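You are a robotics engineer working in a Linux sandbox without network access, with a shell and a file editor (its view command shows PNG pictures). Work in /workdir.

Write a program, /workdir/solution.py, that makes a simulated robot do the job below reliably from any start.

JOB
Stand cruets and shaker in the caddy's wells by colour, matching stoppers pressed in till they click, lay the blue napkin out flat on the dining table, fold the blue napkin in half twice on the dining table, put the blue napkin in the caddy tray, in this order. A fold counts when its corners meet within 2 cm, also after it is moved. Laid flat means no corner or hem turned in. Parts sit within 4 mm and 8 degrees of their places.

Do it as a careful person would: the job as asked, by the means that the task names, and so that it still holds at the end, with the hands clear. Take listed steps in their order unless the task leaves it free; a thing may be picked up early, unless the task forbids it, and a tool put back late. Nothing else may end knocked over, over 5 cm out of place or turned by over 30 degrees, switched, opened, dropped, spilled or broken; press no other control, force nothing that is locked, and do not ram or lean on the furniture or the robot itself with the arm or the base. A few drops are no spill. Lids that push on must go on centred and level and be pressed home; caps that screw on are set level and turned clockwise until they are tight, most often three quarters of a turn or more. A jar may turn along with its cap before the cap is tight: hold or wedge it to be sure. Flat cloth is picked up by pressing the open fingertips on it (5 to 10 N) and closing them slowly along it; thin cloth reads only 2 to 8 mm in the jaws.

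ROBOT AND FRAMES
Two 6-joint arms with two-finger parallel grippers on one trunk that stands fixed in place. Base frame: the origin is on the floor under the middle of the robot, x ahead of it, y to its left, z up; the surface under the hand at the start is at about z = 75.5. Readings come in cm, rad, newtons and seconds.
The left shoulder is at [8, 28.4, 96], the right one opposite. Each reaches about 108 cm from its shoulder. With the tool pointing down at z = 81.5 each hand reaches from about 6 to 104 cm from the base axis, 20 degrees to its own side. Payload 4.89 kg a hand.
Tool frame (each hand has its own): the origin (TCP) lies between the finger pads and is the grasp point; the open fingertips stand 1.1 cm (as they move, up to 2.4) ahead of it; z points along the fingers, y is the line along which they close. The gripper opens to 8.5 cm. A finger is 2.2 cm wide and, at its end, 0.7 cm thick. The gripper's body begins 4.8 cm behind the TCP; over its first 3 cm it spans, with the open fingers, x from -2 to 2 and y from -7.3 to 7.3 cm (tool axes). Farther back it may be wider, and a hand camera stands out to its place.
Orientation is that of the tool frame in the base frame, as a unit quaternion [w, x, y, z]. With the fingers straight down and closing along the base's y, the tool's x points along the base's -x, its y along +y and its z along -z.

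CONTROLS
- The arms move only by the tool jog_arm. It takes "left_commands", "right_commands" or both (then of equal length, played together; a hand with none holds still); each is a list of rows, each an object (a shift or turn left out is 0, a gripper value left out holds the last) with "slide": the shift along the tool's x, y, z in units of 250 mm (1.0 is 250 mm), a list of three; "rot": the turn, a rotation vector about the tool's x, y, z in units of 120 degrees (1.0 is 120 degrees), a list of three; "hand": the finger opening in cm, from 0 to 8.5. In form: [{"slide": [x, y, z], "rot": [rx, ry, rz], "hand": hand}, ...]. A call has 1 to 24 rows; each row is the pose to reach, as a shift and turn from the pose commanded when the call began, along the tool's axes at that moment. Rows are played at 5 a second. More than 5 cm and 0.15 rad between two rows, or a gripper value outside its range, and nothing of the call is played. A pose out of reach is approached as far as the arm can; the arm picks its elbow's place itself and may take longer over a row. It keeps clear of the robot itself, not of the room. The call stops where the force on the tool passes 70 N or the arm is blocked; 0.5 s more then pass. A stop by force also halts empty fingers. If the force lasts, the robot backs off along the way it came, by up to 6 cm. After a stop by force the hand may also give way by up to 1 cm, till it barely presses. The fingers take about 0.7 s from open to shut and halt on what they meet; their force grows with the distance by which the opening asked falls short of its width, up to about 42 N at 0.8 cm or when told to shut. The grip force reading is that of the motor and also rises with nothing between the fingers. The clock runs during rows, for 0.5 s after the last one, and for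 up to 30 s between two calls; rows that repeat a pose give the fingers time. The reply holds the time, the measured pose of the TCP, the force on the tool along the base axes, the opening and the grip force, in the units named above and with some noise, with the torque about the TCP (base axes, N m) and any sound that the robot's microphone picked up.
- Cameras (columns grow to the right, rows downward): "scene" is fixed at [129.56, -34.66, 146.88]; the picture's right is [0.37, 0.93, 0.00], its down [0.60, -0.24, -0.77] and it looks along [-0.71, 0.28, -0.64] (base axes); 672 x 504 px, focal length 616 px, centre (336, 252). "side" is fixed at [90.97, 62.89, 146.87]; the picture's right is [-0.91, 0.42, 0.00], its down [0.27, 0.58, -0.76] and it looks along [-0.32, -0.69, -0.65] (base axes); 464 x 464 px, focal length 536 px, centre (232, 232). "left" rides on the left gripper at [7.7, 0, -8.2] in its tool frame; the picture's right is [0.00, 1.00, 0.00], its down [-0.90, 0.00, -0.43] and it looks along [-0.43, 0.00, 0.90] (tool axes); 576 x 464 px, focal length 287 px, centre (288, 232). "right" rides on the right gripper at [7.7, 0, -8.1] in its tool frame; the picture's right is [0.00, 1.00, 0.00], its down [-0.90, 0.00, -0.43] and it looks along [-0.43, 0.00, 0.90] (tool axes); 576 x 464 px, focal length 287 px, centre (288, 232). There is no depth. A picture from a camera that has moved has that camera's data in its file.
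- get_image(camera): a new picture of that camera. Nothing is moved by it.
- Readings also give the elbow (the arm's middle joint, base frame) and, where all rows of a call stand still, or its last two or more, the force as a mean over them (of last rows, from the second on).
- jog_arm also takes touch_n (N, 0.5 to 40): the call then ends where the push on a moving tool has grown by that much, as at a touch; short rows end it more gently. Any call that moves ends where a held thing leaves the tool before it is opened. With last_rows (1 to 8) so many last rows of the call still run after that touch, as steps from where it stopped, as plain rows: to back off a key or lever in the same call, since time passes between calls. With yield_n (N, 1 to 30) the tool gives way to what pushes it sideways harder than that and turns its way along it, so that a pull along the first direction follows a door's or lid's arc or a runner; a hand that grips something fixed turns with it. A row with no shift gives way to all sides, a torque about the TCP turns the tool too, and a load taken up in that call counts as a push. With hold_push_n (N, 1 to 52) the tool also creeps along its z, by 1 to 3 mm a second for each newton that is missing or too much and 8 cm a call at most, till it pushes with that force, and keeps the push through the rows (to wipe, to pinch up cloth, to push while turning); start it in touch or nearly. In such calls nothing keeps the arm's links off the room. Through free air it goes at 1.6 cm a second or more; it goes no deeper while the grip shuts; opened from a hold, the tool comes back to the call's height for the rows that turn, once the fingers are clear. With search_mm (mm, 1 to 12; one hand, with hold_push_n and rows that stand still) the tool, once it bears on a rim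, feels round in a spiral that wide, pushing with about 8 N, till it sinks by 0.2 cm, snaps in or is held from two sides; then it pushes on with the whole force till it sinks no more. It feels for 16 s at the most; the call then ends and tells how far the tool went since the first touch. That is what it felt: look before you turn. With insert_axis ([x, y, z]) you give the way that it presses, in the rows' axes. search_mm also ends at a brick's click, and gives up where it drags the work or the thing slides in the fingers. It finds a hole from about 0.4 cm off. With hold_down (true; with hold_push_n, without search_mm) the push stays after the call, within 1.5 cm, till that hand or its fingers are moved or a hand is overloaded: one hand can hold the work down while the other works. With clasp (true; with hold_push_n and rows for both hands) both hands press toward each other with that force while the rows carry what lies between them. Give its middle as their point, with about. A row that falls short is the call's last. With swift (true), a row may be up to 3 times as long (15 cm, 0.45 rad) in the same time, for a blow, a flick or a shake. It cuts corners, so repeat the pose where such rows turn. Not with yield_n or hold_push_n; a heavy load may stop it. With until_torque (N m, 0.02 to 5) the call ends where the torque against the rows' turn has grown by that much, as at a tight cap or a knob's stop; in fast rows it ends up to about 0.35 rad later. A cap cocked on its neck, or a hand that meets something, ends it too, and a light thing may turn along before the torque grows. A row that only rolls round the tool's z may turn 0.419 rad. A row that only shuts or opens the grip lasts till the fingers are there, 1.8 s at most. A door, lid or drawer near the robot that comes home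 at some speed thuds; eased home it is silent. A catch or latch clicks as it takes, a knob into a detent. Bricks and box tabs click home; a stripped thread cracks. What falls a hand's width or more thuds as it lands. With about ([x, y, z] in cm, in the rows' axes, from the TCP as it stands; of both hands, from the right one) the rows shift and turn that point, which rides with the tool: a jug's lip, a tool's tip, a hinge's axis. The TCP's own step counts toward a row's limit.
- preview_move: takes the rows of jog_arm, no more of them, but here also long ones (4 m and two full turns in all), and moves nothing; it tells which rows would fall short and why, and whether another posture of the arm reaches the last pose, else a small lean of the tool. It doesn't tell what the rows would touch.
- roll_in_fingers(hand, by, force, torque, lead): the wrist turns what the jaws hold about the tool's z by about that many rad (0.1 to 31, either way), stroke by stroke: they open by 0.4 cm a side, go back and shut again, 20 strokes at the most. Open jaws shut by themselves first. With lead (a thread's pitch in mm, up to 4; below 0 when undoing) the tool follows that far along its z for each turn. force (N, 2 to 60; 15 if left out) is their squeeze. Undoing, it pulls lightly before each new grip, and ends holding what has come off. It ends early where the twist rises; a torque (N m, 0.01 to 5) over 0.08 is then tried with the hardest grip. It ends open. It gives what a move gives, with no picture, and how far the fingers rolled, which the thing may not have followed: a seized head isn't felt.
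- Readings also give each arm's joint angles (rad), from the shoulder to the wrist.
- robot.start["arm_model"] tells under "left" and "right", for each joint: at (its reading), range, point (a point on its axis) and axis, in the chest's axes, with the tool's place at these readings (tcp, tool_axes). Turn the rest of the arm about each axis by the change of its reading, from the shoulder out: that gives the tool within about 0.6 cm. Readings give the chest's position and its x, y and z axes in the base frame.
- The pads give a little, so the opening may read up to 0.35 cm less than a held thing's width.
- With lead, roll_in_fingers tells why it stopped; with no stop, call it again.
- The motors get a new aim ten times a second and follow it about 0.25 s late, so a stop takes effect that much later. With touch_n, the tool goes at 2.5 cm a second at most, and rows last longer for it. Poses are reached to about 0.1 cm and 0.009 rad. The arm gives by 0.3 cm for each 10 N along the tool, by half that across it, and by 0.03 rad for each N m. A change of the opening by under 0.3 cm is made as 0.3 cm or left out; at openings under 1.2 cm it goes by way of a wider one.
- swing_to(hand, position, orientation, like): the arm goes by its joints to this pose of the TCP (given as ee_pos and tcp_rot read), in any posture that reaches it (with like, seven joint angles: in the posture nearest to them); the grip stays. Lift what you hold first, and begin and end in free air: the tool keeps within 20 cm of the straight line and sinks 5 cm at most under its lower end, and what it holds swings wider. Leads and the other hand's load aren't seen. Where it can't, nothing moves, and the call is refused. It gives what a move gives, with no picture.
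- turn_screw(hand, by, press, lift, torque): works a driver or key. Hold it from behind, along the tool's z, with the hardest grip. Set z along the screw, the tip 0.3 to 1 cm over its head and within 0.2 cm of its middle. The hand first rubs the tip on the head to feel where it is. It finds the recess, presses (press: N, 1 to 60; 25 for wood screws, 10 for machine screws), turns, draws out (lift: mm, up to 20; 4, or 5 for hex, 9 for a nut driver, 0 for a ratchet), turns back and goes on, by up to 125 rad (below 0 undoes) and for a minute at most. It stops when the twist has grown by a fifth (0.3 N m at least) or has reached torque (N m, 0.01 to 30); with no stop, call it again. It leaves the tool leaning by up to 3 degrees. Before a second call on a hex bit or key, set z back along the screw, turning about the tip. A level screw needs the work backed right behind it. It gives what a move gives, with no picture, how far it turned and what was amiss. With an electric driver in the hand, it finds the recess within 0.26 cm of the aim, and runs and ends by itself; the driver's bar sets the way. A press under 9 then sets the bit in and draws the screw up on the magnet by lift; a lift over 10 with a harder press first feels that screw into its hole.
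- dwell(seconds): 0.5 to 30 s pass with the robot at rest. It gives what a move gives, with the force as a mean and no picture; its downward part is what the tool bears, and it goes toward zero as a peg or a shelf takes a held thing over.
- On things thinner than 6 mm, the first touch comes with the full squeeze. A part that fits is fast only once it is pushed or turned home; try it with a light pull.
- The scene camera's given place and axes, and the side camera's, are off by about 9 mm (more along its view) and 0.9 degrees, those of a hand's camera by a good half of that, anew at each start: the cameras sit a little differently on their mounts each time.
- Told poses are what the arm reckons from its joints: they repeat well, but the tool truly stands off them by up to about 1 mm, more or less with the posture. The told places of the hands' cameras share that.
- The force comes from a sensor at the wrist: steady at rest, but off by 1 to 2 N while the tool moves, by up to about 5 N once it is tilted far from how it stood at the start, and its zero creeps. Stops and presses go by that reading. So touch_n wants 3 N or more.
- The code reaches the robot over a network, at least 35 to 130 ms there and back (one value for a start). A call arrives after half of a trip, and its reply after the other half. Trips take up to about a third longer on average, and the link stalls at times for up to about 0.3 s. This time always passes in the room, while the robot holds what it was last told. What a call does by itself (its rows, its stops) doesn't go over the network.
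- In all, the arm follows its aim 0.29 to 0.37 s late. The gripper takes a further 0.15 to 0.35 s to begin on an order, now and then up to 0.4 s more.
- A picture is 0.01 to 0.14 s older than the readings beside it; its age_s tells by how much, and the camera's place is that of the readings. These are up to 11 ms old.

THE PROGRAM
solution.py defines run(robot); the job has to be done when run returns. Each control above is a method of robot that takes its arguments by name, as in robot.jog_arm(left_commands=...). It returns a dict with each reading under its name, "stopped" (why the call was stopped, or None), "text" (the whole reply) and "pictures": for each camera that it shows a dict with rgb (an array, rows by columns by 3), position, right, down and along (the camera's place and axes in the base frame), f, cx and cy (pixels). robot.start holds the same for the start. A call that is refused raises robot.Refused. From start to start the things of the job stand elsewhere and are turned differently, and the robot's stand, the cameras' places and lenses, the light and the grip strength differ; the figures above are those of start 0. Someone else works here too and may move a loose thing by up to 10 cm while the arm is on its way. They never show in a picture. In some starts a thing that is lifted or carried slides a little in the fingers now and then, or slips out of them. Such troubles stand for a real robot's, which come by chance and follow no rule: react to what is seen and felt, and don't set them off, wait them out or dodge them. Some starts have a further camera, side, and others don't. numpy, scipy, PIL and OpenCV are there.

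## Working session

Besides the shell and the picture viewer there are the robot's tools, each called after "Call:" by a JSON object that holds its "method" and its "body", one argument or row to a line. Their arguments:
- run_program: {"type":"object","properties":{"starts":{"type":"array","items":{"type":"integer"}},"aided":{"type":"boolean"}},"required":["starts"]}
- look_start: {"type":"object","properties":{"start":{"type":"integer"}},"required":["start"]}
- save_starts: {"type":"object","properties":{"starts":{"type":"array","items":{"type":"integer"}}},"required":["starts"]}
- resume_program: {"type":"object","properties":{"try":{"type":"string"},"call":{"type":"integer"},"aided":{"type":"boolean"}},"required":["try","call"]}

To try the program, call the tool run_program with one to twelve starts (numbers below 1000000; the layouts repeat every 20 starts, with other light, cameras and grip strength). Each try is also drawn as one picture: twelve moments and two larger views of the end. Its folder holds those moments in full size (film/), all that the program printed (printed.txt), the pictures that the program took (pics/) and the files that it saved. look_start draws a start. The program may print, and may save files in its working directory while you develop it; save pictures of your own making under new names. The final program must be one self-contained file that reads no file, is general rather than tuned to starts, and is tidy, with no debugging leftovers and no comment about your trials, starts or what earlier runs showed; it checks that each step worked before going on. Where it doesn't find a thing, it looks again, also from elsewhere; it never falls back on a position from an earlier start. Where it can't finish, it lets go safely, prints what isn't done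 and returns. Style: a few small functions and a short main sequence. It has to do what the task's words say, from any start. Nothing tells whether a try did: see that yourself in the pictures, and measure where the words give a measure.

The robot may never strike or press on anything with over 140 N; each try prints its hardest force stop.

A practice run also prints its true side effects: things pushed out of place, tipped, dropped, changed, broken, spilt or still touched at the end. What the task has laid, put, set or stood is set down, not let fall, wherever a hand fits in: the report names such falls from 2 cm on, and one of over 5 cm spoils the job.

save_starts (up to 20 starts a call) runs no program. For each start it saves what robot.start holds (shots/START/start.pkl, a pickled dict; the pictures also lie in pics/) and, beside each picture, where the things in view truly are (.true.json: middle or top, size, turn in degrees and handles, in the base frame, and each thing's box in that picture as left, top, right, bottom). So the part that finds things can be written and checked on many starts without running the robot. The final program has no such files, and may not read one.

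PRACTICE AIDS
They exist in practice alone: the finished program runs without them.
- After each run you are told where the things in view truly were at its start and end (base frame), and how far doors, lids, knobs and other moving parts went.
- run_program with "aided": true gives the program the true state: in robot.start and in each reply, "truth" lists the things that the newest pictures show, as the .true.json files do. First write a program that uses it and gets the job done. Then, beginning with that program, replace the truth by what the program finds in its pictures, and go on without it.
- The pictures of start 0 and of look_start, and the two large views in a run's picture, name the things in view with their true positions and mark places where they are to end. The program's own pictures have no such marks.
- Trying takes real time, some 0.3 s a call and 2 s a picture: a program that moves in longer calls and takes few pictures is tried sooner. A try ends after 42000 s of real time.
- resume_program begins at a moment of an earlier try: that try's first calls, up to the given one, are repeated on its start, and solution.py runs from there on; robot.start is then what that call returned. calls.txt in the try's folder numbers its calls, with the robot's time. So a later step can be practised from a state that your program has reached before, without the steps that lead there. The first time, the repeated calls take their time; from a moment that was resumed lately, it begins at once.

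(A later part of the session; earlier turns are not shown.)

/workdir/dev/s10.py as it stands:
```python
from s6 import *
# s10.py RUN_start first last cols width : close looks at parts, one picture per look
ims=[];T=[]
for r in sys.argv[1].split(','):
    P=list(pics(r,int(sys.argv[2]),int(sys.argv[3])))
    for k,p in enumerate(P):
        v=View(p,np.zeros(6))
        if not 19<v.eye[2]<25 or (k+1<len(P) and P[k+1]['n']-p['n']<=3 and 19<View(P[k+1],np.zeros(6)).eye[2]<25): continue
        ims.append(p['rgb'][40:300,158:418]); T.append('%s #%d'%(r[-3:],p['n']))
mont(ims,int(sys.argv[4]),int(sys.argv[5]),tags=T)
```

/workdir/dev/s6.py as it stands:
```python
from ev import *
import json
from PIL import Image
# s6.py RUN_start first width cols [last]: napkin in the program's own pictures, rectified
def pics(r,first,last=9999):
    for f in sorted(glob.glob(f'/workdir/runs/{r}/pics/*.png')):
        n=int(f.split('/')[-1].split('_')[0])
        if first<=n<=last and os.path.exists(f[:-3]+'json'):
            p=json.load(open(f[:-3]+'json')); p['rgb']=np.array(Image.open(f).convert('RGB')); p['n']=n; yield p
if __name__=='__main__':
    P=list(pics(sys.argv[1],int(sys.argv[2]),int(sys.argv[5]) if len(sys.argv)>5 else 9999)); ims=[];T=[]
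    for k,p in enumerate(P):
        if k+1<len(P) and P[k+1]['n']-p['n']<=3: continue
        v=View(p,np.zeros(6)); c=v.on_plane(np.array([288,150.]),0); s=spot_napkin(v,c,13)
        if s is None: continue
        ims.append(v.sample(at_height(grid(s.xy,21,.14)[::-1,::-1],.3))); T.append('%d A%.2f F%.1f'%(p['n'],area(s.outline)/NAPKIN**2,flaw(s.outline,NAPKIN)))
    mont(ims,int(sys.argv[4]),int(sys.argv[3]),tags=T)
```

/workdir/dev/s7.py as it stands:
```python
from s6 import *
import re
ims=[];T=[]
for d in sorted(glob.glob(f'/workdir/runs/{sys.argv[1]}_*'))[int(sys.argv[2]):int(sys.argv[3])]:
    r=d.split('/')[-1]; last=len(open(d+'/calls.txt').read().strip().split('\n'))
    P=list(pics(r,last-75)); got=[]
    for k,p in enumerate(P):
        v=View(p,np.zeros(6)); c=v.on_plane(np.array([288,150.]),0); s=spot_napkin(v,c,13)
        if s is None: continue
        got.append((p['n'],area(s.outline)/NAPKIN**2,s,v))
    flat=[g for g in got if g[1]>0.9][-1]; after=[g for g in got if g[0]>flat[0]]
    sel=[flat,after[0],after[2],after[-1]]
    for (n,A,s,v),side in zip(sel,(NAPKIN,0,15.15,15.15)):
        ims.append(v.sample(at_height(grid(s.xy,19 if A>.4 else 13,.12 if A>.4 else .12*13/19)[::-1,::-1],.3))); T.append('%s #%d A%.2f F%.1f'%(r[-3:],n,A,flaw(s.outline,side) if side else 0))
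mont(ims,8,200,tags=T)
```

```bash
cd /workdir; cmp solution.py runs/082_start734/solution.py && echo same-as-run
for d in runs/082_*; do echo "$d printed:[$(cat $d/printed.txt | head -3)] dwells at: $(grep dwell $d/calls.txt | awk '{printf "%s(%ss) ", $1,$2}')"; done
cd dev; cat > t24.py <<'EOF'
import numpy as np, itertools, glob
E={707:([66.8,-31.8],-92,[[58.6,-40.2,76.4],[58.5,-40.2,76.3],[58.0,-40.3,76.2],[58.9,-39.9,76.8]],[[80.5,-24.4],[80.2,-29.7],[80.1,-34.9],[79.9,-40.1]]),
721:([63.4,-32.2],-88,[[55.5,-39.8,76.4],[55.4,-40.3,76.3],[55.4,-40.3,76.2],[55.9,-40.6,76.8]],[[76.5,-24.0],[76.6,-29.1],[76.8,-34.5],[76.9,-39.7]]),
702:([73.1,-35.8],-90,[[65.0,-44.7,76.4],[64.9,-44.5,76.4],[64.9,-44.4,76.2],[65.2,-44.7,76.8]],[[86.4,-28.0],[86.4,-33.2],[86.5,-38.4],[86.5,-43.6]]),
705:([61.9,-42.0],-93,[[54.5,-49.5,76.4],[54.2,-49.6,76.3],[54.0,-49.6,76.2],[54.1,-49.4,76.5]],[[75.6,-34.8],[75.4,-40.0],[75.1,-45.3],[74.9,-50.4]]),
708:([73.0,-41.0],-90,[[65.1,-49.2,76.3],[64.7,-49.2,76.2],[64.3,-49.1,76.2],[65.0,-49.3,76.5]],[[86.4,-33.2],[86.3,-38.4],[86.3,-43.7],[86.3,-48.8]]),
710:([62.5,-37.0],-93,[[54.6,-44.1,76.2],[55.3,-44.4,76.3],[55.2,-44.8,76.2],[53.8,-43.9,76.2]],[[76.3,-29.9],[75.9,-35.1],[75.6,-40.3],[75.3,-45.5]]),
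713:([61.8,-46.5],-91,[[53.5,-55.4,76.4],[53.4,-55.2,76.4],[53.2,-55.3,76.3],[53.9,-55.4,76.8]],[[75.3,-39.1],[75.2,-44.2],[75.1,-49.5],[75.0,-54.7]]),
716:([61.6,-42.8],-85,[[54.2,-52.5,76.4],[53.6,-51.9,76.3],[53.2,-52.0,76.2],[53.9,-51.7,76.6]],[[74.1,-33.9],[74.6,-39.0],[75.1,-44.3],[75.5,-49.4]]),
719:([60.4,-37.2],-95,[[52.3,-44.2,76.4],[51.7,-44.1,76.3],[51.6,-44.0,76.2],[52.1,-44.2,76.6]],[[74.2,-30.5],[73.8,-35.7],[73.4,-40.8],[72.9,-46.0]]),
726:([62.3,-36.9],-88,[[54.8,-45.8,76.4],[54.5,-45.4,76.3],[54.2,-45.5,76.2],[55.1,-45.5,76.7]],[[75.4,-28.7],[75.5,-33.9],[75.7,-39.0],[75.9,-44.2]]),
732:([67.6,-26.2],-98,[[58.6,-32.8,76.5],[58.3,-32.8,76.4],[57.8,-32.6,76.2],[58.5,-33.0,76.8]],[[81.8,-20.2],[81.1,-25.4],[80.4,-30.5],[79.8,-35.8]]),
734:([63.0,-36.0],-90,[[55.3,-44.1,76.5],[54.9,-44.6,76.4],[54.9,-44.3,76.2],[55.4,-44.3,76.6]],[[76.3,-28.1],[76.3,-33.3],[76.3,-38.5],[76.3,-43.8]])}
for s,(c,a,K,B) in E.items():
    K=np.array(K); a=np.radians(a+90); R=np.array([[np.cos(a),np.sin(a)],[-np.sin(a),np.cos(a)]])
    W=np.array(c)+np.array([(13.3,5.2*k) for k in (1.5,.5,-.5,-1.5)])@R
    C=[l.split() for l in open(f'/workdir/runs/082_start{s}/calls.txt')]
    mish=[c_[0] for p,c_ in zip(C,C[1:]) if c_[3]=='dwell' and p[3]=='jog_arm' and float(c_[1])-float(p[1])>1.8]
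    print(s,'gap %.2f'%max(np.linalg.norm(p-q) for p,q in itertools.combinations(K,2)),'well off %.2f'%np.linalg.norm(W-B,axis=1).max(),'corners in tray axes',((K[:,:2]-c)@R.T).min(0).round(1),'mishap pauses',mish)
EOF
python t24.py; python s12.py 082; cp m0.png m1.png; python s7.py 082 0 12; cp m0.png m2.png
python s10.py $(ls ../runs | grep ^082 | tr '\n' ',' | sed 's/,$//') 75 400 22 72
```

```text
same-as-run
runs/082_start702 printed:[] dwells at: 103(216.2s) 316(716.3s) 318(720.8s) 404(954.7s) 
runs/082_start705 printed:[] dwells at: 184(406.2s) 318(713.8s) 320(717.9s) 
runs/082_start707 printed:[] dwells at: 317(749.6s) 319(754.4s) 
runs/082_start708 printed:[] dwells at: 300(692.2s) 320(741.0s) 322(745.3s) 
runs/082_start710 printed:[] dwells at: 297(666.1s) 299(670.1s) 
runs/082_start713 printed:[] dwells at: 95(206.8s) 280(641.3s) 282(645.6s) 336(799.1s) 
runs/082_start716 printed:[] dwells at: 278(613.5s) 296(652.0s) 298(656.2s) 
runs/082_start719 printed:[] dwells at: 297(675.9s) 299(680.6s) 
runs/082_start721 printed:[] dwells at: 313(712.7s) 315(716.9s) 
runs/082_start726 printed:[] dwells at: 164(363.8s) 311(709.1s) 313(714.0s) 
runs/082_start732 printed:[] dwells at: 132(299.5s) 203(477.3s) 241(583.1s) 345(831.6s) 347(836.0s) 
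runs/082_start734 printed:[] dwells at: 131(288.7s) 164(364.7s) 316(728.3s) 318(732.5s) 
707 gap 1.15 well off 0.15 corners in tray axes [-8.5 -8.8] mishap pauses []
721 gap 0.98 well off 0.18 corners in tray axes [-8.3 -8.1] mishap pauses []
702 gap 0.73 well off 0.10 corners in tray axes [-8.2 -8.9] mishap pauses []
705 gap 0.55 well off 0.15 corners in tray axes [-7.5 -8. ] mishap pauses ['184']
708 gap 0.81 well off 0.10 corners in tray axes [-8.7 -8.3] mishap pauses []
710 gap 1.66 well off 0.11 corners in tray axes [-8.3 -8.2] mishap pauses []
713 gap 0.87 well off 0.18 corners in tray axes [-8.4 -9. ] mishap pauses []
716 gap 1.14 well off 0.08 corners in tray axes [-9.2 -9. ] mishap pauses []
719 gap 0.75 well off 0.16 corners in tray axes [-8.2 -7.7] mishap pauses []
726 gap 1.03 well off 0.10 corners in tray axes [-8.4 -8.6] mishap pauses ['164']
732 gap 1.00 well off 0.14 corners in tray axes [-8.8 -8. ] mishap pauses []
734 gap 0.65 well off 0.10 corners in tray axes [-8.1 -8.6] mishap pauses []
082_start702 421 blunt [0.37 0.47 0.54 0.38] size 0.08 dent 0.93 notch 0.17
082_start705 389 blunt [0.29 0.3  0.31 0.78] size 0.40 dent 0.66 notch 0.36
082_start707 387 blunt [0.18 0.65 0.2  0.77] size 0.95 dent 0.63 notch 0.18
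082_start708 390 blunt [0.29 0.54 0.18 0.84] size 0.56 dent 0.57 notch 0.17
082_start710 395 blunt [0.31 0.25 0.65 0.5 ] size 0.67 dent 0.82 notch 0.18
082_start713 349 blunt [0.36 0.27 0.3  0.74] size 0.14 dent 0.61 notch 0.25
082_start716 372 blunt [0.22 0.47 0.18 0.86] size 0.36 dent 0.60 notch 0.23
082_start719 366 blunt [0.46 0.31 0.19 0.71] size 0.23 dent 0.69 notch 0.16
082_start721 469 blunt [0.29 0.2  0.14 0.68] size 0.27 dent 0.51 notch 0.15
082_start726 381 blunt [0.58 0.43 0.15 1.09] size 0.80 dent 0.79 notch 0.16
082_start732 420 blunt [0.43 0.56 0.18 0.45] size 0.16 dent 0.54 notch 0.16
082_start734 432 blunt [0.19 0.19 0.3  0.85] size 0.57 dent 0.60 notch 0.14
```

View /workdir/dev/m1.png

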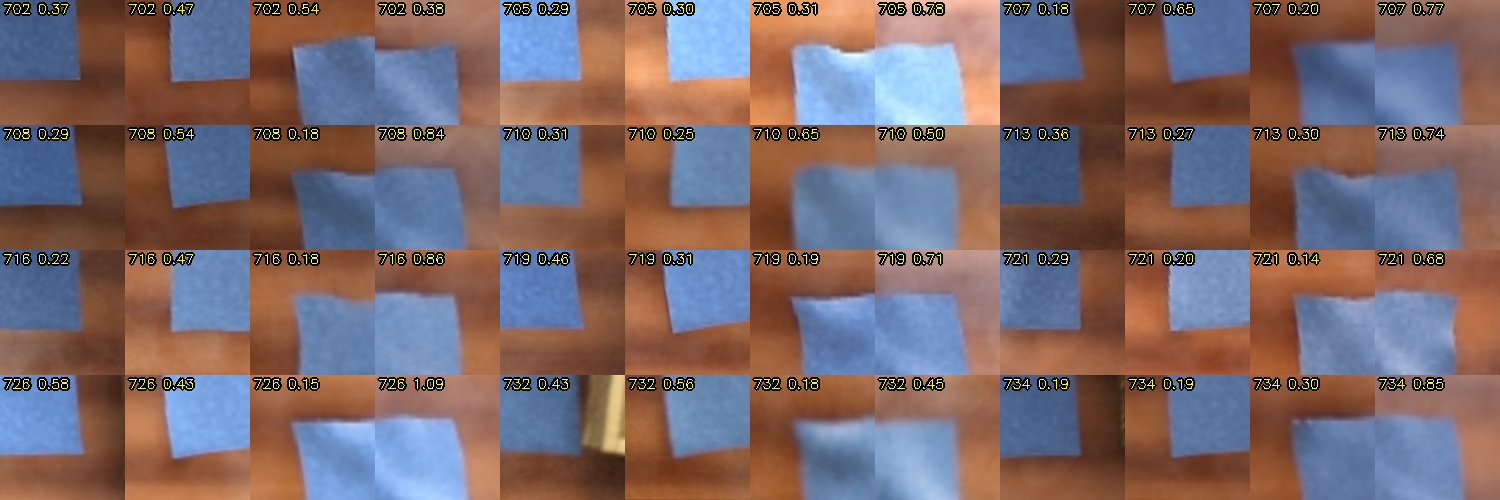

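View /workdir/dev/m2.png

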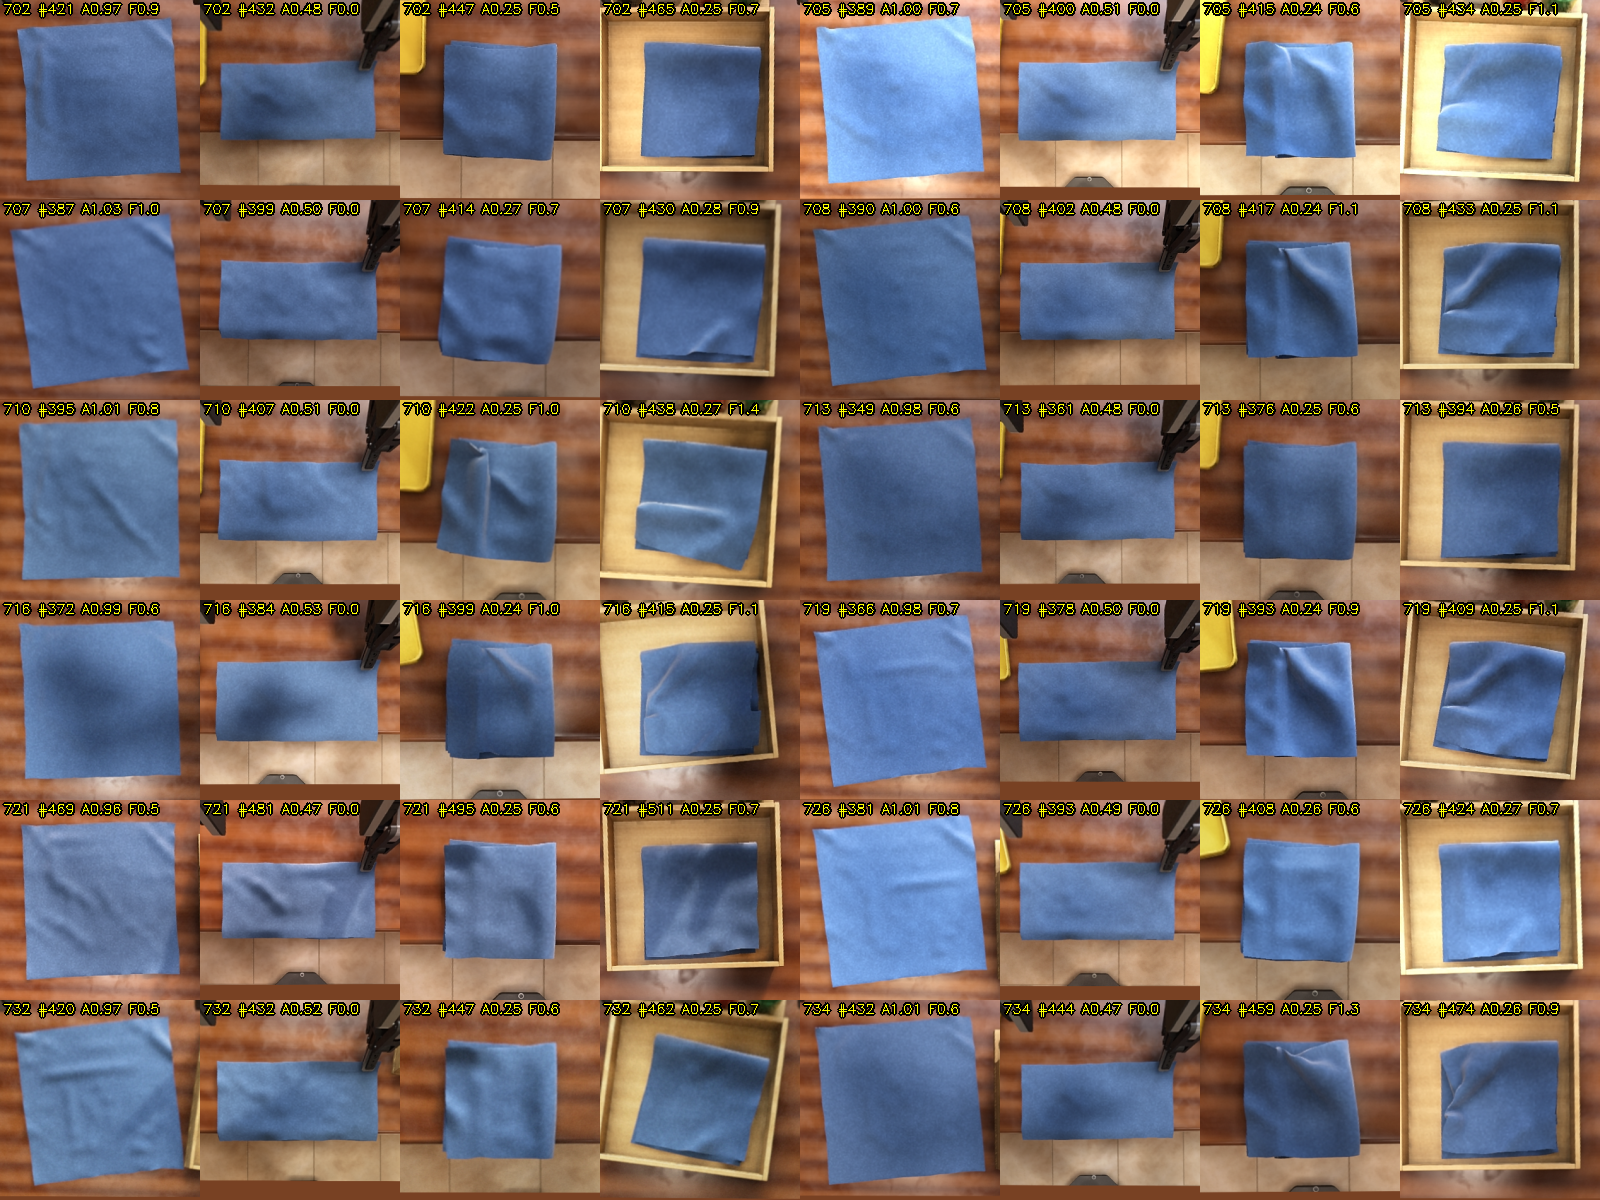

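View /workdir/dev/m0.png

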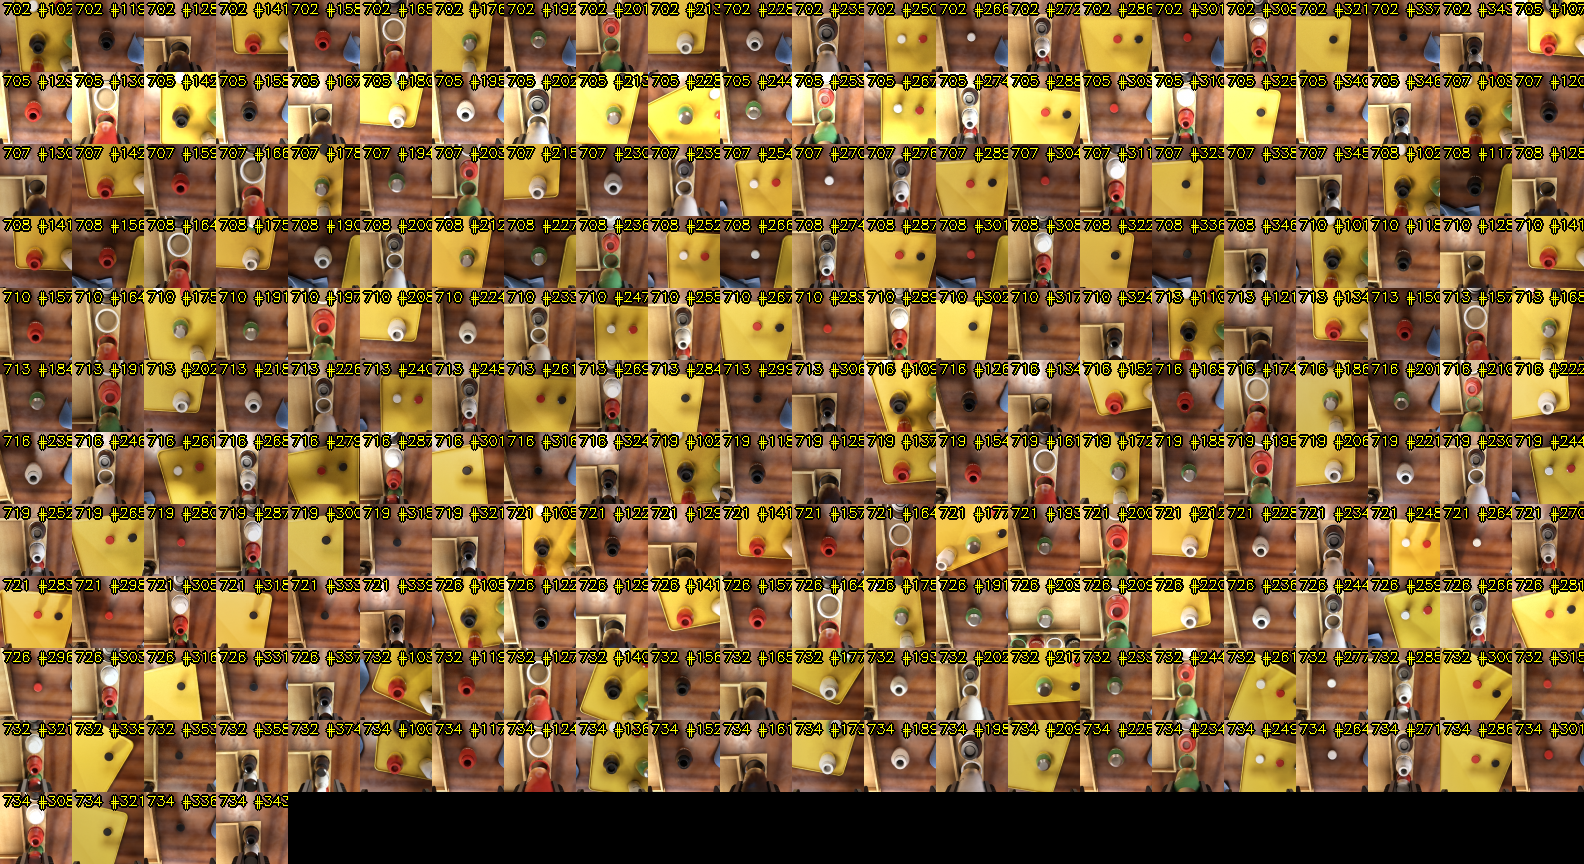

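```bash
cd /workdir; for x in 705:176:187 726:156:167 732:298:328; do IFS=: read s a b <<< "$x"; echo "$s: $(sed -n "${a},${b}p" runs/082_start$s/calls.txt | awk '{printf "%s %s %s; ",$1,$2,$4}')"; done
cmp solution.py versions/v3.py && cmp solution.py runs/082_start707/solution.py && echo "final = tested build"; grep -n "open(\|truth\|pickle\|imwrite\|print(" solution.py; grep -n "^import\|^from" solution.py
```

```text
705: 176 388.4 jog_arm; 177 388.5 get_image; 178 392.5 jog_arm; 179 392.6 get_image; 180 395.3 jog_arm; 181 399.6 jog_arm; 182 401.7 jog_arm; 183 404.2 jog_arm; 184 406.2 dwell; 185 407.2 jog_arm; 186 409.6 jog_arm; 187 410.6 jog_arm; 
726: 156 344.2 jog_arm; 157 344.4 get_image; 158 347.9 jog_arm; 159 348.0 get_image; 160 351.8 jog_arm; 161 355.9 jog_arm; 162 358.1 jog_arm; 163 361.6 jog_arm; 164 363.8 dwell; 165 365.2 jog_arm; 166 366.1 jog_arm; 167 368.1 jog_arm; 
732: 298 724.8 jog_arm; 299 726.1 jog_arm; 300 727.7 jog_arm; 301 728.6 jog_arm; 302 732.7 jog_arm; 303 736.4 jog_arm; 304 736.5 get_image; 305 740.3 jog_arm; 306 740.4 get_image; 307 745.1 jog_arm; 308 749.9 jog_arm; 309 751.4 jog_arm; 310 755.5 jog_arm; 311 755.6 get_image; 312 758.1 jog_arm; 313 758.3 get_image; 314 759.7 get_image; 315 760.6 jog_arm; 316 766.3 jog_arm; 317 769.3 jog_arm; 318 770.9 jog_arm; 319 772.4 jog_arm; 320 773.9 jog_arm; 321 775.4 jog_arm; 322 776.3 jog_arm; 323 778.5 jog_arm; 324 779.6 jog_arm; 325 780.7 jog_arm; 326 780.8 get_image; 327 783.9 jog_arm; 328 786.2 jog_arm; 
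final = tested build
806:            print(f'The {part.name} is in its cruet, but gave no click.')
1252:        print(f'Stopped because {trouble}. Not done: {"; ".join(steps[done:])}.')
6:from collections import namedtuple
7:from contextlib import suppress
8:from functools import partial
9:from itertools import cycle
11:import cv2
12:import numpy as np
13:from scipy.ndimage import gaussian_filter1d, maximum_filter1d, minimum_filter1d
14:from scipy.optimize import least_squares, linear_sum_assignment
15:from scipy.spatial.transform import Rotation
```

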